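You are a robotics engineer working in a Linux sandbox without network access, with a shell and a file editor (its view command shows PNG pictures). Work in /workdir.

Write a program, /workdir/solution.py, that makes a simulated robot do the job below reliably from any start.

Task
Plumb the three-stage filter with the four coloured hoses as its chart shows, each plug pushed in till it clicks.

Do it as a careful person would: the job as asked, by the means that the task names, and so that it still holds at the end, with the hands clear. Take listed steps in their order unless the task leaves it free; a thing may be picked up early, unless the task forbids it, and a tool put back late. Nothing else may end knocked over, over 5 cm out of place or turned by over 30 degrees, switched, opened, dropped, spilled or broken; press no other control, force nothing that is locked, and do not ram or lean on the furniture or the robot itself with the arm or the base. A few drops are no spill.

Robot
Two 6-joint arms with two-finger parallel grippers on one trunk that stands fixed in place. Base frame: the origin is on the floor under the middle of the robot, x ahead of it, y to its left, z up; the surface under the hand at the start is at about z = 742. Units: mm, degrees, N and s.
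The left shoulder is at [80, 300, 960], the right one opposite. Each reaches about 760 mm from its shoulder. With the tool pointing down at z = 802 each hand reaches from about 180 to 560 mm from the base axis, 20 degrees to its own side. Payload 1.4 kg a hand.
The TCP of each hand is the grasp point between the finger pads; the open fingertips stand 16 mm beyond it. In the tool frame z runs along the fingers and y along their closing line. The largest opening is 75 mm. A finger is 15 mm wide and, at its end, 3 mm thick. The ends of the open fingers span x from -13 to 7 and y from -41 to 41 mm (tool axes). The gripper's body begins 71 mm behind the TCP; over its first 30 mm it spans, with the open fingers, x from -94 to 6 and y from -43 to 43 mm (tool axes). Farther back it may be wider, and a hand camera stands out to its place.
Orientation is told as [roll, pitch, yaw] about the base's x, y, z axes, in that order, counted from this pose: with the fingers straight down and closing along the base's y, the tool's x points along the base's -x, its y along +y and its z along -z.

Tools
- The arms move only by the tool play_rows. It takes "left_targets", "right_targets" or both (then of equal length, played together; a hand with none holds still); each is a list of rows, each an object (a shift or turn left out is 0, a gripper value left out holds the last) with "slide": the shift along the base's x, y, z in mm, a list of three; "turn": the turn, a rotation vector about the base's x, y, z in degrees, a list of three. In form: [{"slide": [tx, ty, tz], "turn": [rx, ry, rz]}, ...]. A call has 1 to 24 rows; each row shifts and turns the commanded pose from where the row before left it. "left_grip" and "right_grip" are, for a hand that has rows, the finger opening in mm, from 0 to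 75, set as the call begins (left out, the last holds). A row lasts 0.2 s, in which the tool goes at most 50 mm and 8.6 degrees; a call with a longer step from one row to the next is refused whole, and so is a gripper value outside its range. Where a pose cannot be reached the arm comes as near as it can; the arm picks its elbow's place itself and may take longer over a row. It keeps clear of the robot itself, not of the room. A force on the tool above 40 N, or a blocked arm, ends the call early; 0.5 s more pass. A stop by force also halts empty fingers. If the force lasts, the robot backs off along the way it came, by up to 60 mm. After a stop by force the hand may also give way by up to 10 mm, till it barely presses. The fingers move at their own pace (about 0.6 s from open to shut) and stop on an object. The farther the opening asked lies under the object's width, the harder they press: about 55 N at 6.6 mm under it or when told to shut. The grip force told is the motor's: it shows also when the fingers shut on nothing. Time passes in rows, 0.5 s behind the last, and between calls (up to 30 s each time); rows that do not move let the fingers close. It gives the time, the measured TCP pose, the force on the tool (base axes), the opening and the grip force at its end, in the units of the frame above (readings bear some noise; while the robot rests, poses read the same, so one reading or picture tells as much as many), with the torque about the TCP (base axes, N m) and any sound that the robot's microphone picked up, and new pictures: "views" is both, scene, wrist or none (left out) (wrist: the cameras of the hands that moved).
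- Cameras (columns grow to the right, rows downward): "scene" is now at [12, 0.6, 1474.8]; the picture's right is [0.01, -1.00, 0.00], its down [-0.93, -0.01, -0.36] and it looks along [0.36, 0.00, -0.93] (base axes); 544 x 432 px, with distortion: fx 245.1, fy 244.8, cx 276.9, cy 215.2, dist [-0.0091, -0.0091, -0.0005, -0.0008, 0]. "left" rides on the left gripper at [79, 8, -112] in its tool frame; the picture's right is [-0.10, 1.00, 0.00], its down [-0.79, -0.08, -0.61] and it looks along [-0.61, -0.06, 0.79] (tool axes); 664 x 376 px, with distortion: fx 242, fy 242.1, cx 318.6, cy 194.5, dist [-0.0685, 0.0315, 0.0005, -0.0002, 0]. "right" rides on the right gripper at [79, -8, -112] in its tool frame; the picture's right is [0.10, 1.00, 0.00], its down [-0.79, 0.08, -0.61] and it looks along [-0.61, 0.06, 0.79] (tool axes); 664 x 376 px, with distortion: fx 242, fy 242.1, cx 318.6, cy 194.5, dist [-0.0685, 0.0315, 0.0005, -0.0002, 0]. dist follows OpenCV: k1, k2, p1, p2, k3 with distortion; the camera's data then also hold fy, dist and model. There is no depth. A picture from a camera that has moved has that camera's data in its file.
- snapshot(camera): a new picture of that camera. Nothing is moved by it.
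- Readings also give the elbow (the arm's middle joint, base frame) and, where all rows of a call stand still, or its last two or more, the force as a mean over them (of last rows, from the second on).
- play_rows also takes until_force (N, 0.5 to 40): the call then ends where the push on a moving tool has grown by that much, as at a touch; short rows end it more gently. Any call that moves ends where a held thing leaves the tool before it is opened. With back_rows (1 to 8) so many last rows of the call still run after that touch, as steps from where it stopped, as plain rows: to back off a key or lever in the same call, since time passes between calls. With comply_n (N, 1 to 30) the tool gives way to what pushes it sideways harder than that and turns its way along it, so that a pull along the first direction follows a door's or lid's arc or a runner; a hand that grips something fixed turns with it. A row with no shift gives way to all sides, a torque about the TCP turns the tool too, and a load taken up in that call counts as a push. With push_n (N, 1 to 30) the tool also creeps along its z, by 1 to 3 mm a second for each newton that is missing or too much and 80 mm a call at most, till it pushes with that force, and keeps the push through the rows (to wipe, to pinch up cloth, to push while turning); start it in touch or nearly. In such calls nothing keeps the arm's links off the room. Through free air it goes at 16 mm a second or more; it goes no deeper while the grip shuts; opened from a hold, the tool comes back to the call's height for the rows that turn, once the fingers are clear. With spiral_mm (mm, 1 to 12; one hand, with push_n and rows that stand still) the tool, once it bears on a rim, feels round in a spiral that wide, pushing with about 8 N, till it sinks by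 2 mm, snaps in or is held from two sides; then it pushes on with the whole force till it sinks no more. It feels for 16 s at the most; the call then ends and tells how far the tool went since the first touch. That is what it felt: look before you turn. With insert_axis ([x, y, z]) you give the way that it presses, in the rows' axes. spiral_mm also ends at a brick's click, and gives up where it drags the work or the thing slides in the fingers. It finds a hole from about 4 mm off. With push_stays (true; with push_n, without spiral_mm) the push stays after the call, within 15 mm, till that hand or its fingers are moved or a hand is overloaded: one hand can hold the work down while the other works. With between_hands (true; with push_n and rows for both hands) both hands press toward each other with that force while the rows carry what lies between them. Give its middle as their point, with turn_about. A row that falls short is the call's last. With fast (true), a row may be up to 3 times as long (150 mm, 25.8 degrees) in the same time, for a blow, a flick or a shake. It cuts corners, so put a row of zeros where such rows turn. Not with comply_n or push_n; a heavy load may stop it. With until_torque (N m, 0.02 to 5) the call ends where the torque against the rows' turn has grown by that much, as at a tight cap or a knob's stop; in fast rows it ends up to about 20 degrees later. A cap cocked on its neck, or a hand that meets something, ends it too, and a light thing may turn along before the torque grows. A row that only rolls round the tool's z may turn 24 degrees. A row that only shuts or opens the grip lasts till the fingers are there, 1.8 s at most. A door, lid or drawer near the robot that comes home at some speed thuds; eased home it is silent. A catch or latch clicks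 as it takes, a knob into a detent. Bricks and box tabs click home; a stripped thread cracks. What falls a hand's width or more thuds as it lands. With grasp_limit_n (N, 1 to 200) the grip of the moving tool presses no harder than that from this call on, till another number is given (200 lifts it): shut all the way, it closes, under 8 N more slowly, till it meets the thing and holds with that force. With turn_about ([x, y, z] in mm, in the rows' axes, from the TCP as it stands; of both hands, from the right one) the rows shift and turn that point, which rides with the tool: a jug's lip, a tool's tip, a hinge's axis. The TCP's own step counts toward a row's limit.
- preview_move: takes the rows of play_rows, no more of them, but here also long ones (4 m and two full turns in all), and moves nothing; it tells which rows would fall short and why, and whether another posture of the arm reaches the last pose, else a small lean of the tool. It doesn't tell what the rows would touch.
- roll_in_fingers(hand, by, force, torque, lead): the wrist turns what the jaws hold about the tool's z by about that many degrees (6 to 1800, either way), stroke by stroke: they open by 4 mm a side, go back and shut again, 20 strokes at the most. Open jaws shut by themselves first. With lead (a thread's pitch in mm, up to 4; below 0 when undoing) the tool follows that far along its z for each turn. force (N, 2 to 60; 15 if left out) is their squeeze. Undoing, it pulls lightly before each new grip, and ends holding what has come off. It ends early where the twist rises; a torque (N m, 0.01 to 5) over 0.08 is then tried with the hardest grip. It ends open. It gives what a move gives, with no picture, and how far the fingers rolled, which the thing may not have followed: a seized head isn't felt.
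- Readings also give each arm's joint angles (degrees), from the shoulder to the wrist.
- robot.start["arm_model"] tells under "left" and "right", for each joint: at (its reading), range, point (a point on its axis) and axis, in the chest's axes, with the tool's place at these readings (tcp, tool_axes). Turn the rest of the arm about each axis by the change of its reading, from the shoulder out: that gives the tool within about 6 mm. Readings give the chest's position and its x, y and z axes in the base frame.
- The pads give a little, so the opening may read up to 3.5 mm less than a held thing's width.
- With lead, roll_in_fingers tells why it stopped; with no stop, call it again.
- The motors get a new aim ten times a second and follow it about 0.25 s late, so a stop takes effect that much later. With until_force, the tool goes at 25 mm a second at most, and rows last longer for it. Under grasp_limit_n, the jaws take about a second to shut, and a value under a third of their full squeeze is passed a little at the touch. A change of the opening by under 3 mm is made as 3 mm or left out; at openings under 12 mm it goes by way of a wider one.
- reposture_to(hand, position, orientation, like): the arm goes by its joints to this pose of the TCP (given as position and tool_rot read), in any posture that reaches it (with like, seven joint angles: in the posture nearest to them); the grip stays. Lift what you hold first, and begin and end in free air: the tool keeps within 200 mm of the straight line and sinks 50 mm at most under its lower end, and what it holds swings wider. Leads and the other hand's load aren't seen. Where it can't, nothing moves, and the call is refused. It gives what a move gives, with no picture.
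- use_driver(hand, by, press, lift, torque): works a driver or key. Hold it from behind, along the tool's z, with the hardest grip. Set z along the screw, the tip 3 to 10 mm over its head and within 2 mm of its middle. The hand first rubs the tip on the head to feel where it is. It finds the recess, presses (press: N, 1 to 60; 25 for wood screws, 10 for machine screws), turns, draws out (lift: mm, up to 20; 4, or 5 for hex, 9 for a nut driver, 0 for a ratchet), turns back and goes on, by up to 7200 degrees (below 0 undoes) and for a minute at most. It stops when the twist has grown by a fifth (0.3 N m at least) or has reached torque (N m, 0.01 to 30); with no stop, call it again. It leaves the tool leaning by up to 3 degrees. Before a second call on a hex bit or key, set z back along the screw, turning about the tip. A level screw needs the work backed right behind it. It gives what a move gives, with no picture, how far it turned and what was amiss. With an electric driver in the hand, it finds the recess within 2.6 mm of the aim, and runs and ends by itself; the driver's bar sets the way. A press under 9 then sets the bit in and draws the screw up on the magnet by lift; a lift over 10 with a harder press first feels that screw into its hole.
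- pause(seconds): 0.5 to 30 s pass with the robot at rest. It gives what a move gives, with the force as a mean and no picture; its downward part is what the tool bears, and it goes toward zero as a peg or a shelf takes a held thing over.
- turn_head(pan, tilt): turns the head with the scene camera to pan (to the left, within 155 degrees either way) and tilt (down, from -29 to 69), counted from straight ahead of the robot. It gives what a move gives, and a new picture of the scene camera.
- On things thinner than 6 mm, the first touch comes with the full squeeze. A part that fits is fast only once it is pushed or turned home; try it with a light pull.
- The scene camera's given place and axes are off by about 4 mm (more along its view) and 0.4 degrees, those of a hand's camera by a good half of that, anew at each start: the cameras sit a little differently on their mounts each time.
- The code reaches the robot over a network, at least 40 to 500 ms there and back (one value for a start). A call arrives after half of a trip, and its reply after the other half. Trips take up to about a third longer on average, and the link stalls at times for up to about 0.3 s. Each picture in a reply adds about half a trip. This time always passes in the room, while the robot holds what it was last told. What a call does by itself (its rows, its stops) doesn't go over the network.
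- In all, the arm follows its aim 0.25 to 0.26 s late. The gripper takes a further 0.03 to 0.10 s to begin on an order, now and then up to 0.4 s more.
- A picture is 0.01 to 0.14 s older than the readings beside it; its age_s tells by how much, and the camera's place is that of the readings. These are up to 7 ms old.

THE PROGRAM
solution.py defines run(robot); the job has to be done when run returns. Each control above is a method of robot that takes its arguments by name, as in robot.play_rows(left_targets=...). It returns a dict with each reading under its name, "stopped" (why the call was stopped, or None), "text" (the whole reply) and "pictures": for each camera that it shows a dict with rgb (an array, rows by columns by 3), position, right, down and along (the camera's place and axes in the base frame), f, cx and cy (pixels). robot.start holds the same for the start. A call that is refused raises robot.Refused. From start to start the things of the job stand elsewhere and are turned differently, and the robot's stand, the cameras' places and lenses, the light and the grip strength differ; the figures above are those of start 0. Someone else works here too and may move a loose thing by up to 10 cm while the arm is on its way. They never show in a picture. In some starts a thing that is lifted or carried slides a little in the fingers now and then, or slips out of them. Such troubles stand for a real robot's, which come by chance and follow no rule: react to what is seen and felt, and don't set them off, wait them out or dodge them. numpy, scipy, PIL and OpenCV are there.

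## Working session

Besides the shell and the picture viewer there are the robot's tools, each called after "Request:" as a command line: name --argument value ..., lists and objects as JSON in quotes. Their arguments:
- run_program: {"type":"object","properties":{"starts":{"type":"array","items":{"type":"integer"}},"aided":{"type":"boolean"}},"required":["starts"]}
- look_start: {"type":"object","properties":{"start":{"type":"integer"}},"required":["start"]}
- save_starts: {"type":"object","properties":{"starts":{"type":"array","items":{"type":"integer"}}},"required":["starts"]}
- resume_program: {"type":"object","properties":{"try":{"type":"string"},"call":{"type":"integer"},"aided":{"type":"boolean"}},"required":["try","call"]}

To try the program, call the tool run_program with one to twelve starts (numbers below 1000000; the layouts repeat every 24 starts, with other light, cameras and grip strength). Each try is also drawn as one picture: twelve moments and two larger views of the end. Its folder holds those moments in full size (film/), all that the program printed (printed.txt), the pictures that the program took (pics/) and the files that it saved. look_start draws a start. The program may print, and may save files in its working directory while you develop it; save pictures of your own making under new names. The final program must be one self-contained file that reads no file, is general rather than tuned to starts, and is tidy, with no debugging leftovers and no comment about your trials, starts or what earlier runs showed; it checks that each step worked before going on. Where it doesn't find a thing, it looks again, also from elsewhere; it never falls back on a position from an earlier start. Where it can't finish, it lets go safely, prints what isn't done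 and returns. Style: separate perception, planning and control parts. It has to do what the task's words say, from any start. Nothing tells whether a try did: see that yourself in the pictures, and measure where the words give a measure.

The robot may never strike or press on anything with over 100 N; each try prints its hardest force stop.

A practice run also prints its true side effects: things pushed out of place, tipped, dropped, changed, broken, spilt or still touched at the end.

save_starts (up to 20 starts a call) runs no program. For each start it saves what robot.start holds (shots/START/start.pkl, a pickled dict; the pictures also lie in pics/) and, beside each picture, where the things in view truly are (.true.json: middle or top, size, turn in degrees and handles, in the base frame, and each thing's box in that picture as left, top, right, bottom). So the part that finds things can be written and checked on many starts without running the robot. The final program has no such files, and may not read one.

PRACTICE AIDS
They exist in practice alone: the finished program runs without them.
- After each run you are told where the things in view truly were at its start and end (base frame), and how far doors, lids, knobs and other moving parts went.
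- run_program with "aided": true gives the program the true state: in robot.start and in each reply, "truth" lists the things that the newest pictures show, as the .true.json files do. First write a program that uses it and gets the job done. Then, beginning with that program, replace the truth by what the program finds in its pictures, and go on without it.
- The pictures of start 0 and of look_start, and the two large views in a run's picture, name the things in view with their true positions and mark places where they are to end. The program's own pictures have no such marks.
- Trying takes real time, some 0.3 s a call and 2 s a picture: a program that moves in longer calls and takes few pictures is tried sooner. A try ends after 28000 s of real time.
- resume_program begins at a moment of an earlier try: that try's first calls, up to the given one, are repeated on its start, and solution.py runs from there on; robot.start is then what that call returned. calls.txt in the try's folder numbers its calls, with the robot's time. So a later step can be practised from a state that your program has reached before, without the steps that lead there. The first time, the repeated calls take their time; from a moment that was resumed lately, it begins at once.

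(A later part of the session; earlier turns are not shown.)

```bash
cd /workdir; cat src/30_view.py src/35_scene.py src/50_plugs.py; cat lib.py mos.py ed.py
```

```text
# ---------------------------------------------------------------- perception: pictures


def white_balanced(rgb):
    """The picture with the cast taken out that its grey parts show."""
    image = rgb.astype(np.float32)
    some = image[::4, ::4].reshape(-1, 3)
    usable = (some.min(axis=1) > 35) & (some.max(axis=1) < 235) & (some.min(axis=1) > 0.6 * some.max(axis=1))
    if usable.sum() > 200:
        image /= np.median(some[usable] / some[usable].mean(axis=1, keepdims=True), axis=0)
    return image


class View:
    """A picture, its lens, and the pose of its camera in the frame that is worked in."""

    def __init__(self, picture, pose=None):
        self.rgb = np.ascontiguousarray(picture['rgb'])
        self.height, self.width = self.rgb.shape[:2]
        self.focal = np.array([picture['f'], picture.get('fy', picture['f'])], float)
        self.middle = np.array([picture['cx'], picture['cy']], float)
        self.dist = np.array(picture.get('dist', np.zeros(5)), float)
        axes = np.array([picture['right'], picture['down'], picture['along']], float).T
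        self.pose = pose or Pose(picture['position'], Rotation.from_matrix(axes).as_matrix())
        self.hidden = np.zeros((self.height, self.width), bool)
        self.marks, self.located = [], False
        self.balanced = white_balanced(self.rgb)
        red, green, blue = np.moveaxis(self.balanced, 2, 0)
        self.chroma = (red - (green + blue) / 2, (green - blue) * 0.866)
        self.white = self.balanced.min(axis=2)

    def strength(self, colour):
        """How much of this colour each pixel holds, in grey levels."""
        c, s = np.cos(np.radians(HUES[colour])), np.sin(np.radians(HUES[colour]))
        along = self.chroma[0] * c + self.chroma[1] * s
        aside = np.abs(self.chroma[1] * c - self.chroma[0] * s)
        return np.maximum(along - 1.5 * np.maximum(aside - 0.2 * np.abs(along), 0), 0).astype(np.float32)

    def share(self, colour):
        """How surely each pixel is of this colour (0 to 1), whatever the shade."""
        strength = cv2.GaussianBlur(self.strength(colour), (0, 0), 0.6)
        level = cv2.GaussianBlur(self.balanced.max(axis=2), (0, 0), 0.6)
        return np.clip((strength / (level + 15) - 0.16) / 0.2, 0, 1).astype(np.float32)

    def project(self, points, pose=None):
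        q = (pose or self.pose).into(points)
        n = np.clip(q[..., :2] / np.maximum(q[..., 2:], 1.0), -2.5, 2.5)
        x, y = n[..., 0], n[..., 1]
        k1, k2, p1, p2, k3 = self.dist
        r2 = x * x + y * y
        radial = 1 + r2 * (k1 + r2 * (k2 + r2 * k3))
        bent = np.stack([x * radial + 2 * p1 * x * y + p2 * (r2 + 2 * x * x),
                         y * radial + p1 * (r2 + 2 * y * y) + 2 * p2 * x * y], axis=-1)
        return bent * self.focal + self.middle

    def rays(self, pixels):
        lens = np.array([[self.focal[0], 0, self.middle[0]], [0, self.focal[1], self.middle[1]], [0, 0, 1]])
        n = cv2.undistortPoints(np.asarray(pixels, float).reshape(-1, 1, 2), lens, self.dist).reshape(-1, 2)
        d = np.c_[n, np.ones(len(n))] @ self.pose.R.T
        return d / np.linalg.norm(d, axis=1, keepdims=True)

    def at_height(self, pixels, z):
        d = self.rays(pixels)
        return self.pose.p + d * ((z - self.pose.p[2]) / np.minimum(d[:, 2:], -1e-3))

    def inside(self, pixels, border=1):
        return ((pixels >= border) & (pixels <= (self.width - 1 - border, self.height - 1 - border))).all(axis=-1)

    def hide(self, parts, pose, grow=0):
        """Mark the pixels that convex parts cover, as seen from this pose."""
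        cover = np.zeros(self.hidden.shape, np.uint8)
        for corners in parts:
            hull = cv2.convexHull(np.round(self.project(corners, pose)).astype(np.int32))
            cv2.fillConvexPoly(cover, hull, 1)
        self.hidden |= cv2.dilate(cover, np.ones((2 * grow + 1,) * 2, np.uint8)) > 0


def sample(image, pixels):
    """Bilinear values of an image at an array of pixel places."""
    flat = np.asarray(pixels, np.float32).reshape(-1, 2)
    count = len(flat)
    flat = np.pad(flat, ((0, -count % 1000), (0, 0))).reshape(-1, 1000, 2)
    values = cv2.remap(image, flat, None, cv2.INTER_LINEAR, borderMode=cv2.BORDER_REPLICATE)
    return values.reshape((-1,) + image.shape[2:])[:count].reshape(pixels.shape[:-1] + image.shape[2:])


def summit(scores, row, column):
    """The place of a peak in a score map, to a part of a pixel, as (column, row)."""
    place = np.array([column, row], float)
    for axis, line in enumerate((scores[row, column - 1:column + 2], scores[row - 1:row + 2, column])):
        if len(line) == 3 and line[0] - 2 * line[1] + line[2] < -1e-9:
            place[axis] += np.clip(0.5 * (line[0] - line[2]) / (line[0] - 2 * line[1] + line[2]), -0.5, 0.5)
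    return place

# ---------------------------------------------------------------- perception: the filter and its chart from above


def patches(view, colour):
    """Middle and area of each solid patch of a colour, with lettering on it filled in."""
    solid = cv2.morphologyEx((view.share(colour) > 0.35).astype(np.uint8), cv2.MORPH_CLOSE, np.ones((3, 3), np.uint8))
    count, labels, stats, _ = cv2.connectedComponentsWithStats(solid)
    found = []
    for k in range(1, count):
        if 40 < stats[k, cv2.CC_STAT_AREA] < 700:
            middle, sides, _ = cv2.minAreaRect(np.argwhere(labels == k)[:, ::-1].astype(np.float32))
            found.append((np.array(middle), max(sides)))
    return found


def label_rows(view):
    """Rows of the three stages' colours, evenly spaced: the filter's lids and the chart's headings."""
    rows = []
    for trio in itertools.product(*[patches(view, colour) for _, colour, _ in STAGES]):
        middles = np.array([middle for middle, _ in trio])
        pitch = np.linalg.norm(middles[2] - middles[0]) / 2
        bend = np.linalg.norm(middles[0] + middles[2] - 2 * middles[1])
        if bend < 0.25 * pitch and all(0.45 * pitch < length < 1.05 * pitch for _, length in trio):
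            rows.append(middles)
    return sorted(rows, key=lambda middles: -middles[1, 1])


def find_filter(view, table_height):
    """The filter's frame in the base frame, from the labels on its lids."""
    for middles in label_rows(view):
        left, middle, right = view.at_height(middles, table_height + PORT_HEIGHT + HEAD_TOP)
        frame = Pose((left + middle + right) / 3, turn(Z * (angles_of(left - right)[0] - 90)))
        if abs(np.linalg.norm(left - right) / (2 * STAGES[0][2]) - 1) < 0.08 and frame.p[0] < FILTER_REACH:
            return Pose(frame.out((-LID_LABEL_X, 0, -HEAD_TOP)), frame.R)
    return None


def read_chart(view):
    """For each hose colour its two ports, from the coloured dots under the chart's headings."""
    shares = np.dstack([cv2.GaussianBlur(view.share(colour), (0, 0), 0.8) for colour in HOSE_COLOURS])
    across = -np.array(PORT_Y, float)[:, None] / STAGES[0][2]
    best, chart = 0.5, None
    for left, middle, right in label_rows(view):
        along, bend = (right - left) / 2, (left + right) / 2 - middle
        down = along[::-1] * (-1, 1)
        for drop, shear, scale in itertools.product(np.arange(0.5, 1.0, 0.04), np.arange(-0.3, 0.31, 0.04),
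                                                    (0.92, 0.96, 1.0, 1.04)):
            dots = middle + (scale * across + shear) * along + 0.5 * across ** 2 * bend + drop * down
            seen = shares[tuple(np.clip(np.round(dots).astype(int), 0, (view.width - 1, view.height - 1)).T[::-1])]
            colours, surest = seen.argmax(axis=1), seen.max(axis=1)
            sureness = (surest.mean() + surest.min()) / 2
            if sureness > best and (np.bincount(colours, minlength=len(HOSE_COLOURS)) == 2).all():
                best = sureness
                chart = {c: tuple(np.flatnonzero(colours == k).tolist()) for k, c in enumerate(HOSE_COLOURS)}
    return chart


def table_map(view, image, x_range, y_range, step=3.0):
    """An image's values over a patch of the table, with the patch's points."""
    x, y = np.meshgrid(np.arange(*x_range, step), np.arange(*y_range, step), indexing='ij')
    points = np.dstack([x, y, np.full(x.shape, TABLE_Z + HOSE_R)])
    return sample(image, view.project(points)), points


def plug_places(view, colour):
    """Where (x, y) the plugs of a colour lie on the table: the two thickest spots of that colour."""
    patch = (-330, -5), (-HOSE_FIELD, HOSE_FIELD)
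    strength, points = table_map(view, view.strength(colour), *patch)
    blobs = cv2.GaussianBlur(strength, (0, 0), 1.7) - cv2.GaussianBlur(strength, (0, 0), 6)
    peaks = (blobs >= cv2.dilate(blobs, np.ones((9, 9), np.uint8))) & (blobs > 6)
    peaks &= table_map(view, view.share(colour), *patch)[0] > 0.35
    found = sorted(zip(blobs[peaks], points[peaks][:, :2].tolist()), reverse=True)[:2]
    return [np.array(place) for height, place in found if height > 0.65 * found[0][0]]


def clutter(view, y):
    """How much there is to be seen on the table round this place beside the filter."""
    grey, _ = table_map(view, cv2.GaussianBlur(view.white, (0, 0), 0.8), (-230, -30), (y - 70, y + 110)
                        if y > 0 else (y - 110, y + 70))
    return float(np.mean(np.abs(grey[2:] - grey[:-2]) > 0.15 * np.median(grey)))

# ---------------------------------------------------------------- perception: plugs


def outline(view, frame, points, spacing):
    """Points (plug's frame) on the outline of a convex part, with the outward normals in the picture."""
    pixels = view.project(frame.out(points))
    order = cv2.convexHull(pixels.astype(np.float32), returnPoints=False).ravel()
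    order = np.r_[order, order[0]]
    run = np.r_[0, np.cumsum(np.linalg.norm(np.diff(pixels[order], axis=0), axis=1))]
    stations = np.linspace(0, run[-1], int(np.clip(run[-1] / spacing, 12, 70)), endpoint=False)
    along = lambda table, at: np.stack([np.interp(at % run[-1], run, column) for column in table[order].T], axis=1)
    tangent = along(pixels, stations + 1) - along(pixels, stations - 1)
    normals = tangent[:, ::-1] * (1, -1) / np.maximum(np.linalg.norm(tangent, axis=1, keepdims=True), 1e-6)
    if np.sum(normals * (along(pixels, stations) - pixels.mean(axis=0))) < 0:
        normals = -normals
    return along(points, stations), normals


def covered_by(view, frame, points, pixels, margin):
    hull = cv2.convexHull(view.project(frame.out(points)).astype(np.float32))
    return np.array([cv2.pointPolygonTest(hull, (float(u), float(v)), True) > -margin for u, v in pixels])


def edges_of(view, channels, plug, reach):
    """Where the picture shows the plug's outline: model points, normals, pixels and weights."""
    frame = plug.frame()
    from_ahead = (view.pose.p - plug.centre) @ plug.direction > 0
    steps = np.arange(-reach - 1.5, reach + 1.6, 0.5)
    parts = []
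    for points, channel in zip((BODY_POINTS, STEM_POINTS), channels):
        local, normals = outline(view, frame, points, 2.0)
        pixels = view.project(frame.out(local))
        keep = view.inside(pixels, reach + 2)
        keep &= sample(view.hidden.astype(np.float32), pixels - normals) < 0.5
        if points is STEM_POINTS:
            keep &= ~covered_by(view, frame, BODY_POINTS, pixels, 1.5)
        else:
            keep &= ~covered_by(view, frame, HOSE_START_POINTS, pixels, 0.5)
            if from_ahead:
                keep &= ~covered_by(view, frame, STEM_POINTS, pixels, 1.5)
        if not keep.any():
            continue
        local, normals, pixels = local[keep], normals[keep], pixels[keep]
        tangents = normals[:, ::-1] * (1, -1)
        profile = np.mean([sample(channel, pixels[:, None] + steps[:, None] * normals[:, None] + t * tangents[:, None])
                           for t in (-0.7, 0, 0.7)], axis=0)
        fall = profile[:, :-4] - profile[:, 4:]
        offsets = steps[2:-2]
        best = np.argmax((fall * np.exp(-0.5 * (offsets / (1.2 * reach)) ** 2))[:, 1:-1], axis=1) + 1
        before, peak, after = (fall[np.arange(len(best)), best + k] for k in (-1, 0, 1))
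        shift = np.clip(0.5 * (before - after) / np.minimum(before - 2 * peak + after, -1e-3), -1, 1)
        weight = np.clip((peak - 4) / 22, 0, 1) * (1.0 if points is BODY_POINTS else 0.7)
        parts.append((local, normals, pixels + (offsets[best] + 0.5 * shift)[:, None] * normals, weight))
    return [np.concatenate(column) for column in zip(*parts)] if parts else None


def fit_plug(views, colour, plug, belief, reaches=(5, 3, 2, 2)):
    """Lay the plug's outline on its edges in the views. belief(plug) gives the weighted
    misfits against what is known otherwise. The score is the part of the outline that fits."""
    channels = [(view.strength(colour), view.white) for view in views]
    for reach in reaches:
        seen = [(view, edges_of(view, both, plug, reach)) for view, both in zip(views, channels)]
        seen = [(view, edges) for view, edges in seen if edges is not None]
        if sum(len(edges[0]) for _, edges in seen) < 8:
            return Plug(plug.centre, plug.direction, 0.0)
        start = plug.frame()
        placed = lambda v: Pose(start.p + v[:3], start.R @ turn((0, v[3], v[4])))

        def offsets(frame):
            return np.concatenate([np.sum((view.project(frame.out(local)) - pixels) * normals, axis=1)
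                                   for view, (local, normals, pixels, _) in seen])

        weights = np.concatenate([edges[3] for _, edges in seen])
        slack = 0.3 * reach

        def misfit(v):
            frame = placed(v)
            off = offsets(frame) / slack
            return np.r_[weights * np.sign(off) * np.sqrt(np.log1p(off ** 2)), belief(Plug(frame.p, frame.R[:, 0]))]

        frame = placed(least_squares(misfit, np.zeros(5), method='lm', max_nfev=60).x)
        plug = Plug(frame.p, frame.R[:, 0], float(np.mean((np.abs(offsets(frame)) < 1.0) & (weights > 0.15))))
    return plug


def resting_height(rise):
    """Height over the table of the middle of a plug that touches it at this rise (degrees)."""
    return -Plug(np.zeros(3), heading(0, rise)).lowest()


def on_table(plug):
    """Belief for a plug that lies on the table, or on a hose there."""
    lift = plug.lowest() - TABLE_Z
    rise = angles_of(plug.direction)[1]
    return np.array([lift / (1.0 if lift < 0 else 2.0), rise / 20])


def likeness(view, share, centres, directions):
    """How much the picture looks like a plug at each of many places (about 1 at best)."""
    sight = centres - view.pose.p
    sight /= np.linalg.norm(sight, axis=1, keepdims=True)
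    side = np.cross(sight, directions)
    sine = np.maximum(np.linalg.norm(side, axis=1, keepdims=True), 1e-3)
    side /= sine
    ahead = np.cross(side, sight)

    def mean(image, places):
        """Places are (along the axis, to the side, further along as the picture shows it)."""
        a, b, c = np.array(places, float).T[:, None, :, None]
        points = centres[:, None] + a * directions[:, None] + b * side[:, None] + c * ahead[:, None]
        return sample(image, view.project(points)).mean(axis=1)

    inner = mean(share, [(s, w, 0) for s in (-15, -9, -3, 3, 7) for w in (-5.5, 0, 5.5)])
    flanks = mean(share, [(s, w, 0) for s in (-14, -4, 6) for w in (-11, 11)])
    neck = mean(share, [(s, w, -5) for s in (-24, -29) for w in (-7, 7)])
    hose = mean(share, [(s, 0, -3) for s in (-24, -30)])
    front = mean(share, [(14, w, 5) for w in (-5, 0, 5)] + [(22, 0, 5)])
    stem = mean(view.white, [(17, 0, 2), (20, 0, 1.5)])
    beside = mean(view.white, [(19, -8, 2), (19, 8, 2), (24, 0, 7)])
    bright = np.clip((stem - beside) / (0.5 * beside + 15), -0.3, 1)
    return 0.75 * inner - 0.25 * flanks - 0.25 * neck + 0.1 * hose - 0.35 * front + 0.25 * bright


def table_zone(view):
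    """Pixels that show the table in front of the filter, or things low over it."""
    grid = np.stack(np.meshgrid(np.arange(0, view.width, 4), np.arange(0, view.height, 4)), axis=-1)
    points = view.at_height(grid.reshape(-1, 2), TABLE_Z + BODY_R)
    good = (points[:, 0] < 12) & (np.linalg.norm(points - view.pose.p, axis=1) < 520)
    zone = np.kron(good.reshape(grid.shape[:2]), np.ones((4, 4), bool))[:view.height, :view.width]
    return zone & ~view.hidden


def find_plugs(view, colour):
    """Plugs of one colour that lie on the table or rest on it with their stems."""
    share = view.share(colour)
    solid = cv2.morphologyEx((share > 0.5).astype(np.uint8), cv2.MORPH_CLOSE, np.ones((3, 3), np.uint8))
    thickness = cv2.distanceTransform(solid, cv2.DIST_L2, 5) * table_zone(view)
    rows, columns = np.nonzero((thickness >= cv2.dilate(thickness, np.ones((3, 3), np.uint8))) & (thickness > 2))
    if not len(rows):
        return []
    pixels = np.c_[columns, rows].astype(float)
    spots = view.at_height(pixels, TABLE_Z + BODY_R)
    radii = thickness[rows, columns] * view.pose.into(spots)[:, 2] / view.focal[0]
    seeds = []
    for k in np.argsort(-radii):
        apart = all(np.linalg.norm(pixels[k] - pixels[j]) > thickness[rows[k], columns[k]] for j in seeds)
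        if 5.0 < radii[k] < 19 and apart and len(seeds) < 14:
            seeds.append(k)
    ways = [(heading(yaw, rise), resting_height(rise), abs(rise))
            for yaw in range(0, 360, 10) for rise in (0, -16, -32)]
    directions, heights, tilts = (np.array(column) for column in zip(*ways))
    guesses = []
    for k in seeds:
        ray = view.rays(pixels[k])[0]
        for along in (-13, -8, -4, 0, 5):
            z = TABLE_Z + heights + along * directions[:, 2]
            centres = view.pose.p + ray * ((z - view.pose.p[2]) / ray[2])[:, None] - along * directions
            scores = likeness(view, share, centres, directions) - 0.001 * tilts
            best = int(np.argmax(scores))
            guesses.append(Plug(centres[best], directions[best], scores[best]))
    plugs, tried = [], []
    for guess in sorted(guesses, key=lambda g: -g.score):
        if guess.score < 0.45 or len(tried) >= 6:
            break
        if any(plug_gap(guess, other) < 11 for other in plugs + tried):
            continue
        tried.append(guess)
        plug = fit_plug([view], colour, guess, on_table)
        look = likeness(view, share, plug.centre[None], plug.direction[None])[0]
        if plug.score > 0.45 and look > 0.5 and all(plug_gap(plug, other) > 11 for other in plugs):
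            plugs.append(Plug(plug.centre, plug.direction, plug.score * look))
    return sorted(plugs, key=lambda p: -p.score)


def plug_gap(a, b):
    """The least distance between the axes of two plugs' bodies."""
    one, other = (np.array([p.at(s) for s in (-15, -10, -5, 0, 5)]) for p in (a, b))
    return np.linalg.norm(one[:, None] - other, axis=2).min()


def refine_plug(views, colour, plug):
    """A plug on the table as several views of known place show it together."""
    return fit_plug(views, colour, plug, lambda p: on_table(p) * (0.5, 1), (7, 4, 3, 2, 2))


def room_beside(view, plug, colours):
    """Free distance from a plug's axis to the next hose or plug, on its left and on its right."""
    taken = np.max([view.share(colour) for colour in colours], axis=0)
    frame = plug.frame()
    own = np.zeros(taken.shape, np.uint8)
    for points in (BODY_POINTS, HOSE_START_POINTS):
        cv2.fillConvexPoly(own, cv2.convexHull(np.round(view.project(frame.out(points))).astype(np.int32)), 1)
    taken[cv2.dilate(own, np.ones((3, 3), np.uint8)) > 0] = 0
    widths = np.arange(BODY_R + 1, 36)
    room = []
    for side in (1, -1):
        points = [[(s, side * w, -2) for s in range(-22, 0, 3)] for w in widths]
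        blocked = (sample(taken, view.project(frame.out(points))) > 0.5).sum(axis=1) >= 2
        room.append(widths[np.argmax(blocked)] if blocked.any() else widths[-1])
    return tuple(room)


def fit_held(view, colour, tool, held):
    """The plug between the fingers, in tool axes. One view hardly shows how far off its tip is, so that is kept."""
    expected = held.carried(tool)
    sight = unit_vector(expected.at(TIP) - view.pose.p)

    def belief(plug):
        off = plug.at(TIP) - expected.at(TIP)
        return np.r_[off / 5, off @ sight / 0.2, plug.direction @ tool.R[:, 1] / 0.02,
                     (plug.direction - expected.direction) / 0.05]

    hidden, view.hidden = view.hidden, np.zeros_like(view.hidden)
    plug = fit_plug([view], colour, expected, belief, (7, 5, 3, 2, 2))
    view.hidden = hidden
    return plug.carried(tool.inverse())


def find_held(view, colour, tool, held):
    """Like fit_held, but it also finds a plug that has slid or tipped between the fingers."""
    best = fit_held(view, colour, tool, held)
    if best.score < 0.6:
        up = np.cross(held.direction, Y)
        for along, lift, tilt in ((0, 4, 0), (0, -4, 0), (0, 0, 14), (0, 0, -14), (7, 0, 0), (-7, 0, 0),
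                                  (0, 0, 28), (0, 0, -28)):
            direction = turn(Y * tilt) @ held.direction
            guess = Plug(held.at(GRASP_AT + along) + lift * up - GRASP_AT * direction, direction)
            other = fit_held(view, colour, tool, guess)
            if other.score > best.score + 0.1:
                best = other
    return best


def plug_in_port(port, depth=TIP - SHOULDER):
    return Plug((depth - TIP, PORT_Y[port], 0), X)


def depth_in_port(view, colour, port):
    """How deep a plug of this colour is in a port: 0 where there is none, None where the view doesn't tell."""
    home = plug_in_port(port)
    pixels = view.project(np.array([home.at(s) + w * Y for s in (-16, -9, -2, 4) for w in (-3, 0, 3)]))
    if not view.located or not view.inside(pixels, 6).all() or sample(view.hidden.astype(np.float32), pixels).any():
        return None
    if sample(view.share(colour), pixels).mean() < 0.4:
        return 0.0
    belief = lambda p: np.r_[(p.at(SHOULDER) - home.at(SHOULDER)) / (5, 0.5, 0.5), (p.direction - X) / 0.04]
    plug = fit_plug([view], colour, home, belief)
    return plug.at(TIP)[0] if plug.score > 0.5 else None
from dev import *
import time
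for f in sorted(glob.glob('/workdir/src/*.py')): exec(compile(open(f).read(),f,'exec'))
NOM={s:Pose([79,8*g,-112],Rotation.from_matrix(np.array([[-.097*g,.995,0],[-.787,-.077*g,-.612],[-.609,-.06*g,.791]]).T).as_matrix()) for s,g in(('left',1),('right',-1))}
def wview(f,U,gap=75):
    v=View(loadpic(f)); v.pose=U.inverse()@v.pose
    v.hide(gripper_parts(gap),NOM['left' if 'left' in f else 'right'],1); return v
def sheet(ims,cols=2,name='a'):
    ims=list(ims)
    while len(ims)%cols: ims.append(ims[0]*0)
    cv2.imwrite(f'/workdir/v/{name}.png',np.vstack([np.hstack(ims[i:i+cols]) for i in range(0,len(ims),cols)]))
def draw(im,v,p,col=(255,0,255),k=1):
    fr=p.frame()
    for pts in (BODY_POINTS,STEM_POINTS):
        h=cv2.convexHull(((v.project(fr.out(pts))+.5)*k-.5).astype(np.float32))
        cv2.polylines(im,[np.round(h*8).astype(np.int32)],True,col,1,cv2.LINE_AA,3)
def ps(p): return '%s yaw %.1f rise %.1f sc %.2f'%(np.round(p.centre,1),*angles_of(p.direction),p.score)
def trace(*a): print('    ',*a)
import sys,cv2,numpy as np,glob
d=sys.argv[1]; out=[]
for n in sys.argv[2:]:
    f=glob.glob(f'{d}/pics/{int(n.rstrip("lrs")):03d}_{n[-1] if n[-1] in "lrs" else "[lr]"}*.png')[0]
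    a=cv2.imread(f)
    a=a[::-1,::-1].copy() if 'scene' not in f else cv2.resize(a[70:258,106:438],(664,376),interpolation=cv2.INTER_CUBIC)
    cv2.putText(a,n,(5,370),0,.7,(0,255,255),2); out.append(a)
if len(out)%2: out.append(out[0]*0)
cv2.imwrite('/workdir/v/a.png',np.vstack([np.hstack(out[i:i+2]) for i in range(0,len(out),2)]))
def sub(f,a,b):
    f='/workdir/src/'+f; s=open(f).read(); assert s.count(a)==1,(f,s.count(a),a); open(f,'w').write(s.replace(a,b))
def between(f,a,b,new):
    f='/workdir/src/'+f; s=open(f).read(); i=s.index(a); j=s.index(b,i) if b else len(s); open(f,'w').write(s[:i]+new+s[j:])
```

```bash
cd /workdir; ls runs/014_start9 runs/014_start9/film; sed -n 1,135p runs/014_start9/printed.txt | cut -c1-220
```

```text
runs/014_start9:
calls.txt
film
film.png
pics
printed.txt
solution.py

runs/014_start9/film:
00_0s.png
01_56s.png
02_103s.png
03_211s.png
04_317s.png
05_433s.png
06_463s.png
07_508s.png
08_537s.png
09_582s.png
10_605s.png
11_627s.png
1 2.6 l 10 [260.5, 519.5, 978.7] [0.4, -24.6, 39.7] F [1.8, 1.1, 1.7] gap 75.0 0.1   
2 5.2 r 10 [260.0, -520.3, 978.2] [-0.1, -24.5, -40.2] F [-0.8, 0.5, -0.7] gap 75.0 0.0   
3 None snapshot scene  
    study [478.2  55.1 869.5] {'red': (0, 1), 'yellow': (2, 3), 'green': (4, 5), 'blue': (6, 7)} [330]
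4 None snapshot scene  
    places {'red': [-58.0, -63.0], 'yellow': [-180.0, 183.0], 'green': [-106.0, -177.0], 'blue': [-154.0, 33.0]}
    plan 2.94 [('red', 'left', 330, None), ('green', 'right', -52.5, None), ('blue', 'right', None, -1), ('green', 'left', None, 1), ('yellow', 'left', None, 1), ('red', 'left', None, 1)]
5 9.7 l 17 [329.4, -6.1, 926.8] [-0.2, -18.5, 0.9] F [-3.8, 6.2, -2.6] gap 75.0 0.0   
6 None snapshot left [([422.0, 27.0, 749.0], 85.0, 90), ([416.0, -33.0, 749.0], 85.0, 90)] 
    look True 15 [ 7.6  2.1 -4. ] [2.1 1.4 0.3]
    survey [425.9  21.6 749.6] yaw -4.7 rise -0.0 sc 1.10 [420.5 -38.1 749.9] yaw -5.0 rise -1.9 sc 1.10
    room (np.float64(35.0), np.float64(35.0))
    room (np.float64(35.0), np.float64(35.0))
    grasp 0.0 left [ -52.5  -33.1 -119.9] yaw -5.1 rise -0.0 sc 1.10 Grasp(lean=35, roll=0, left=19.0, right=19.0)
7 11.4 l 4 [397.5, 16.6, 925.6] [-2.4, -35.7, -4.1] F [1.1, -2.5, 0.6] gap 38.1 0.1   
8 12.8 l 4 [402.3, 21.3, 825.0] [-3.3, -37.5, -3.2] F [1.2, -1.2, 2.1] gap 38.1 0.0   
9 14.2 l 4 [402.0, 22.8, 792.7] [-2.2, -36.7, -3.8] F [-2.9, 1.4, 1.5] gap 38.1 0.0   
10 None snapshot left [([422.0, 27.0, 749.0], 85.0, 90), ([416.0, -33.0, 749.0], 85.0, 90)] 
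    look True 7 [ 7.9  2.2 -5.8] [2.  1.7 0.2]
    hover [420.9 -38.8 749.2] yaw -5.2 rise 0.4 sc 1.10 [426.5  21.  749. ] yaw -5.0 rise -0.1 sc 0.74 [426.5  21.  749. ] yaw -5.1 rise 0.0 sc 1.00
    both [425.5  21.2 749.6] yaw -5.0 rise -1.3 sc 1.00
    off [ 2.1  2.2 26.8] 3.3
11 16.7 l 8 [399.9, 20.2, 765.7] [-2.1, -35.4, -4.1] F [-0.7, 0.8, 3.1] gap 37.9 0.0   
    down [-0.1 -0.4 -0.2] 2.28
12 17.5 l 1 [400.0, 20.0, 766.2] [-2.2, -35.4, -4.1] F [-0.2, 1.3, -0.7] gap 38.1 0.1   
13 18.6 l 1 [400.1, 20.1, 766.1] [-2.3, -35.5, -3.6] F [0.9, 0.1, 1.1] gap 14.6 56.8   
14 20.0 l 4 [397.7, 21.9, 805.2] [-1.8, -35.0, -3.9] F [0.0, -0.1, -2.1] gap 14.6 56.9   
15 None snapshot left [([419.0, 31.0, 788.0], 85.0, 89), ([416.0, -36.0, 750.0], 84.0, 90)] 
    look True 9 [ 7.6  2.5 -6.3] [2.1 1.8 0.2]
    held [-27.6   0.   31.4] [-83.1   0.   55.6] 1.93 [423.2  25.  787.9] yaw -4.7 rise -0.8 sc 0.91 tip [-32.8 -31.7 -81.9]
16 25.6 l 24 [355.8, 295.0, 1004.7] [-2.6, -35.6, 1.8] F [3.7, -0.3, 2.3] gap 14.4 57.3   
17 27.4 l 6 [354.9, 414.9, 1004.7] [-2.6, -35.9, 1.9] F [-1.6, -2.2, -1.6] gap 14.4 56.8   
18 30.6 l 13 [356.6, 418.9, 833.6] [-2.5, -35.4, 1.5] F [-0.1, -0.7, 1.9] gap 14.4 56.6   
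19 None snapshot left [([377.0, 412.0, 820.0], 90.0, 91), ([359.0, 331.0, 749.0], 71.0, 79)] 
    look True 12 [  3.  -11.2  -4.2] [-1.8  1.1 -0.1]
20 32.3 l 5 [360.5, 431.7, 768.7] [1.7, -35.1, -0.7] F [-1.9, 0.2, 1.8] gap 14.4 56.9   
21 33.1 l 1 [360.1, 433.3, 768.5] [1.9, -35.1, -0.7] F [0.4, 0.0, 0.0] gap 32.3 0.0   
22 34.3 l 3 [350.7, 432.2, 804.4] [1.7, -34.7, -0.5] F [0.7, -0.4, -0.3] gap 32.3 0.1   
23 36.9 l 10 [259.4, 530.2, 986.9] [0.9, -27.4, 39.3] F [-2.0, -3.0, -3.1] gap 32.3 0.1   
24 None snapshot scene [([379.0, 423.0, 748.0], 88.0, 90), ([364.0, 334.0, 748.0], 74.0, 90)] 
    places {'red': [-105.0, 320.0], 'yellow': [-180.0, 183.0], 'green': [-106.0, -177.0], 'blue': [-154.0, 34.0]}
    plan 1.69 [('green', 'right', -52.5, None), ('blue', 'right', None, -1), ('green', 'left', None, 1), ('yellow', 'left', None, 1), ('red', 'left', None, 1)]
25 40.2 r 13 [329.7, -125.3, 927.0] [0.1, -18.4, 0.7] F [-3.6, -2.2, -1.7] gap 75.0 0.1   
26 None snapshot right [([385.0, -91.0, 749.0], 64.0, 90), ([358.0, -145.0, 749.0], 64.0, 90)] 
    look True 9 [-0.2 -6.3 -1.4] [ 1.  -0.1  3.6]
    survey [ 364.1 -149.9  749.5] yaw -25.6 rise -0.0 sc 1.09 [389.5 -96.2 750.2] yaw -26.4 rise 1.5 sc 1.07
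    room (np.float64(35.0), np.float64(35.0))
    room (np.float64(35.0), np.float64(35.0))
    grasp 0.0 right [ -89.9 -150.6 -119.3] yaw -26.8 rise 1.5 sc 1.07 Grasp(lean=35, roll=0, left=19.0, right=19.0)
27 42.6 r 6 [373.2, -80.4, 924.8] [-0.8, -36.6, -29.2] F [-3.1, -4.0, -1.0] gap 38.1 0.0   
28 44.0 r 4 [374.3, -78.3, 819.5] [-0.6, -36.8, -29.7] F [-0.9, -0.7, 0.8] gap 38.1 0.1   
29 45.4 r 4 [373.5, -83.3, 790.6] [-1.6, -36.8, -29.2] F [0.4, -0.5, 0.6] gap 38.1 0.1   
30 None snapshot right [([385.0, -91.0, 749.0], 64.0, 90), ([358.0, -145.0, 749.0], 64.0, 90)] 
    look True 4 [ 1.2 -6.6 -3.9] [-0.   1.1  3. ]
    hover [ 363.9 -149.1  748.8] yaw -26.0 rise -0.0 sc 0.79 [389.6 -95.8 749.2] yaw -25.6 rise -1.7 sc 0.76 [390.  -96.  748.9] yaw -25.8 rise -0.4 sc 0.96
    both [390.1 -95.9 748.9] yaw -25.4 rise -1.6 sc 1.00
    off [ 0.6 -1.6 26.5] 3.95
31 48.0 r 8 [372.6, -81.2, 762.0] [0.7, -34.5, -28.8] F [-1.1, 0.3, 0.8] gap 38.1 0.0   
    down [-0.3  0.5 -2.1] 0.43
32 48.7 r 1 [372.3, -81.5, 762.2] [0.6, -34.4, -28.8] F [0.8, 1.0, 0.0] gap 38.1 0.1   
33 49.9 r 1 [371.7, -81.8, 762.3] [0.5, -34.6, -28.6] F [0.4, -0.5, 0.5] gap 14.4 57.0   
34 51.3 r 4 [369.8, -83.7, 802.8] [-0.2, -34.4, -28.2] F [0.2, -0.6, -1.3] gap 14.4 57.0   
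35 None snapshot right [([382.0, -93.0, 790.0], 64.0, 90), ([357.0, -147.0, 750.0], 64.0, 90)] 
    look True 7 [ 0.7 -6.7 -2.9] [-0.   1.4  3.3]
    held [-28.1  -0.2  31.3] [-81.3  -0.6  58.2] -1.06 [386.5 -99.2 790. ] yaw -25.4 rise -2.5 sc 0.70 tip [ -72.7 -163.4  -80.4]
36 55.7 r 18 [366.2, 47.8, 1000.4] [0.5, -37.0, -3.2] F [-1.9, -5.4, -3.0] gap 14.4 56.7   
37 58.9 r 13 [365.5, 49.2, 830.1] [0.9, -37.4, -3.1] F [-1.7, -3.1, 1.2] gap 14.4 57.3   
38 None snapshot right [([381.0, 47.0, 817.0], 91.0, 93), ([370.0, -31.0, 750.0], 75.0, 86)] 
    look True 13 [-0.6 -9.  -4. ] [-0.8  0.8  3.6]
39 60.6 r 5 [367.7, 50.7, 769.7] [0.6, -36.9, -2.8] F [0.1, 1.5, 2.2] gap 14.4 57.4   
40 61.6 r 1 [366.9, 50.5, 768.9] [0.7, -36.8, -2.9] F [-0.4, 1.1, 0.6] gap 32.3 0.0   
41 62.8 r 3 [359.3, 46.0, 799.6] [-0.1, -36.1, -2.4] F [1.5, -1.0, -0.5] gap 32.3 0.0   
42 67.6 r 21 [260.8, -509.2, 988.2] [1.0, -25.5, -44.0] F [-1.1, 2.7, -2.7] gap 32.3 0.0   
43 None snapshot scene [([381.0, 47.0, 751.0], 86.0, 80), ([372.0, -30.0, 750.0], 80.0, 90)] 
    places {'red': [-105.0, 320.0], 'yellow': [-180.0, 183.0], 'green': [-99.0, -52.0], 'blue': [-154.0, 34.0]}
    plan 0.22 [('blue', 'right', None, -1), ('green', 'left', None, 1), ('yellow', 'left', None, 1), ('red', 'left', None, 1)]
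44 72.6 r 19 [294.8, 88.7, 929.8] [1.0, -18.7, -3.9] F [-2.1, -5.6, -3.3] gap 75.0 0.0   
45 None snapshot right [([347.0, 121.0, 750.0], 62.0, 90), ([304.0, 58.0, 750.0], 55.0, 88)] 
    look True 12 [-3.5 -8.7 -4.1] [0.2 0.4 3.5]
    survey [349.9 115.5 749.6] yaw -27.4 rise 0.0 sc 1.10 [306.3  55.2 751.7] yaw -21.7 rise -16.5 sc 0.40
    room (np.float64(35.0), np.float64(35.0))
    grasp 1.5 left [-127.9   61.4 -119.9] yaw -27.9 rise 0.0 sc 1.10 Grasp(lean=35, roll=0, left=19.0, right=19.0)
46 77.4 r 19 [261.6, -505.0, 981.7] [0.5, -24.8, -43.3] F [0.5, 2.0, 0.1] gap 75.0 0.1   
47 81.0 l 13 [315.4, 131.0, 927.6] [1.9, -18.9, 0.6] F [-0.6, 0.4, 0.5] gap 75.0 0.0   
48 None snapshot left [([347.0, 121.0, 750.0], 62.0, 90), ([304.0, 58.0, 750.0], 55.0, 88)] 
    look True 15 [ 2.8  0.9 -3. ] [1.3 1.4 0.3]
    survey [350.5 115.5 749.2] yaw -27.4 rise -0.0 sc 1.10
49 83.4 l 6 [331.8, 121.0, 927.2] [-0.2, -36.8, -27.8] F [0.9, -2.3, 1.1] gap 38.1 0.0   
50 84.8 l 4 [332.3, 121.9, 820.8] [-0.6, -37.2, -27.5] F [-0.8, -0.5, 1.4] gap 38.1 0.0   
51 86.1 l 4 [330.0, 121.9, 792.9] [-0.6, -36.9, -27.1] F [1.2, 0.2, 3.2] gap 38.1 0.1   
52 None snapshot left [([347.0, 121.0, 750.0], 62.0, 90), ([304.0, 58.0, 750.0], 55.0, 88)] 
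    look True 7 [ 6.8  1.1 -7. ] [ 1.4  1.5 -0.3]
    hover [307.9  52.9 748.7] yaw -35.6 rise -1.6 sc 1.05 [352.3 115.5 747.9] yaw -27.7 rise -0.2 sc 0.75 [352.4 115.5 747.9] yaw -27.7 rise -0.2 sc 1.00
    both [352.4 115.4 747.7] yaw -27.6 rise 0.1 sc 0.97
    off [ 0.3 -0.7 25.9] 5.57
53 88.7 l 8 [330.1, 124.0, 765.3] [-1.0, -37.0, -26.7] F [-1.9, -1.2, 5.6] gap 38.1 0.1   
    down [ 0.4  1.4 -1.7] 0.79
54 89.4 l 1 [330.2, 124.0, 765.7] [-1.0, -37.0, -26.7] F [-0.5, -0.9, -0.5] gap 38.1 0.1   
55 90.6 l 1 [330.0, 124.0, 765.6] [-0.9, -37.0, -27.2] F [0.4, -0.2, -0.5] gap 14.7 57.1   
56 92.0 l 4 [327.2, 125.6, 807.7] [-0.8, -36.4, -27.4] F [1.2, 0.5, -3.8] gap 14.7 57.0   
57 None snapshot left [([344.0, 124.0, 791.0], 61.0, 89), ([305.0, 58.0, 751.0], 56.0, 78)] 
    look True 5 [ 6.6  0.8 -7.2] [1.5 1.6 0.1]
    held [-27.1   0.   32.3] [-82.4   0.1  56.7] -0.18 [349.7 117.9 789.1] yaw -27.7 rise -0.3 sc 0.95 tip [-108.2   53.2  -80.5]
58 97.0 l 21 [362.0, -103.4, 1005.6] [-2.0, -36.3, 1.6] F [-2.8, 8.1, -3.7] gap 14.7 57.1  thud 
59 99.2 l 8 [360.4, -103.9, 898.2] [-2.0, -36.3, 1.7] F [2.7, -5.9, 0.0] gap 14.7 56.8   
60 100.6 l 4 [400.4, -73.9, 890.4] [-1.3, -36.0, 0.9] F [1.4, -3.0, 0.4] gap 14.7 57.0   
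61 None snapshot left [([420.0, -64.0, 873.0], 89.0, 90), ([372.0, -155.0, 756.0], 48.0, 59)] 
    look True 17 [ 7.3  4.  -6.7] [ 2.6  1.6 -0. ]
    held [-27.3  -0.1  32.1] [-83.2  -0.2  55.5] 0.08 [425.9 -69.5 872.3] yaw 0.0 rise 0.7 sc 0.89 tip [ -30.8 -124.4    3.1]
62 103.0 l 8 [425.4, -76.0, 902.7] [-3.6, -35.7, 2.4] F [1.2, -1.6, 0.1] gap 14.7 57.1   
63 104.6 l 5 [424.3, -77.6, 899.7] [-3.5, -35.5, 2.8] F [-2.6, 2.0, -0.8] gap 14.7 57.8   
64 None snapshot left [([444.0, -69.0, 882.0], 90.0, 89), ([390.0, -161.0, 757.0], 44.0, 55)] 
    look True 15 [ 7.1  3.6 -6.7] [ 2.5  1.6 -0.1]
    held [-27.4  -0.2  32.1] [-83.1  -0.6  55.6] 0.09 [449.5 -73.8 881.5] yaw 0.4 rise 0.2 sc 0.87 tip [  -7.1 -128.7   12.1]
65 107.8 l 11 [434.8, -74.5, 901.0] [-2.5, -34.9, 2.0] F [0.4, -6.9, 2.0] gap 14.7 56.8   
66 None snapshot left [([452.0, -67.0, 882.0], 90.0, 88), ([392.0, -161.0, 757.0], 43.0, 53)] 
    look True 15 [ 5.3  2.4 -7.3] [ 2.4  1.8 -0.3]
    held [-27.4  -0.2  32.1] [-83.3  -0.5  55.3] -0.02 [458.1 -72.  881.9] yaw 0.0 rise -0.5 sc 0.93 tip [   1.4 -127.1   12.2]
    touch [   1.4 -127.1   12.2] [ 0.9  0.1 -1.2]
67 109.2 l 3 [428.1, -74.4, 893.1] [-2.2, -34.5, 1.7] F [2.5, -2.4, -0.3] gap 14.7 56.6   
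68 111.0 l 5 [429.3, -77.8, 895.4] [-4.3, -36.0, 3.5] F [4.3, -5.2, 0.8] gap 14.7 56.8   
69 112.6 l 5 [429.7, -74.0, 886.5] [-2.9, -35.4, 2.5] F [-1.7, 1.4, 0.1] gap 14.7 56.6   
70 114.1 l 5 [431.8, -75.9, 888.6] [-3.3, -35.5, 3.2] F [-2.8, 2.8, 0.1] gap 14.7 57.3   
71 115.7 l 5 [430.4, -74.1, 887.8] [-3.0, -35.3, 2.5] F [-2.6, 2.9, -0.9] gap 14.7 57.4   
72 None snapshot left [([450.0, -65.0, 870.0], 90.0, 89), ([399.0, -164.0, 755.0], 46.0, 60)] 
    look True 16 [ 7.1  3.7 -6.5] [ 2.4  1.5 -0.1]
    held [-26.2  -0.1  31.2] [-82.2  -0.4  57. ] -0.01 [454.1 -70.2 870.4] yaw 0.5 rise -0.9 sc 0.82 tip [  -2.6 -125.1    0.5]
73 117.7 l 5 [428.4, -75.9, 885.1] [-2.7, -36.1, 2.3] F [-5.2, 7.5, -1.8] gap 14.7 56.9   
74 119.2 l 5 [429.8, -75.5, 887.9] [-3.1, -36.4, 2.5] F [-2.4, 3.2, -0.1] gap 14.7 57.1   
75 120.8 l 5 [428.5, -75.6, 886.9] [-3.0, -36.1, 2.4] F [-3.2, 1.9, -1.3] gap 14.7 56.5   
76 None snapshot left [([448.0, -67.0, 870.0], 90.0, 90), ([401.0, -164.0, 755.0], 47.0, 61)] 
    look True 16 [ 7.   3.7 -6.6] [ 2.4  1.6 -0.1]
    held [-26.2  -0.2  31.2] [-81.9  -0.5  57.4] 0.03 [452.3 -71.7 869.6] yaw 0.3 rise -0.5 sc 0.82 tip [  -4.4 -126.6   -0. ]
77 123.6 l 10 [436.2, -75.4, 887.4] [-2.8, -36.4, 2.4] F [-2.0, 0.6, 1.3] gap 14.7 57.2   
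78 125.4 l 6 [444.4, -73.5, 887.8] [-2.9, -37.1, 3.1] F [-6.9, -3.9, 1.6] gap 14.7 56.6   
```

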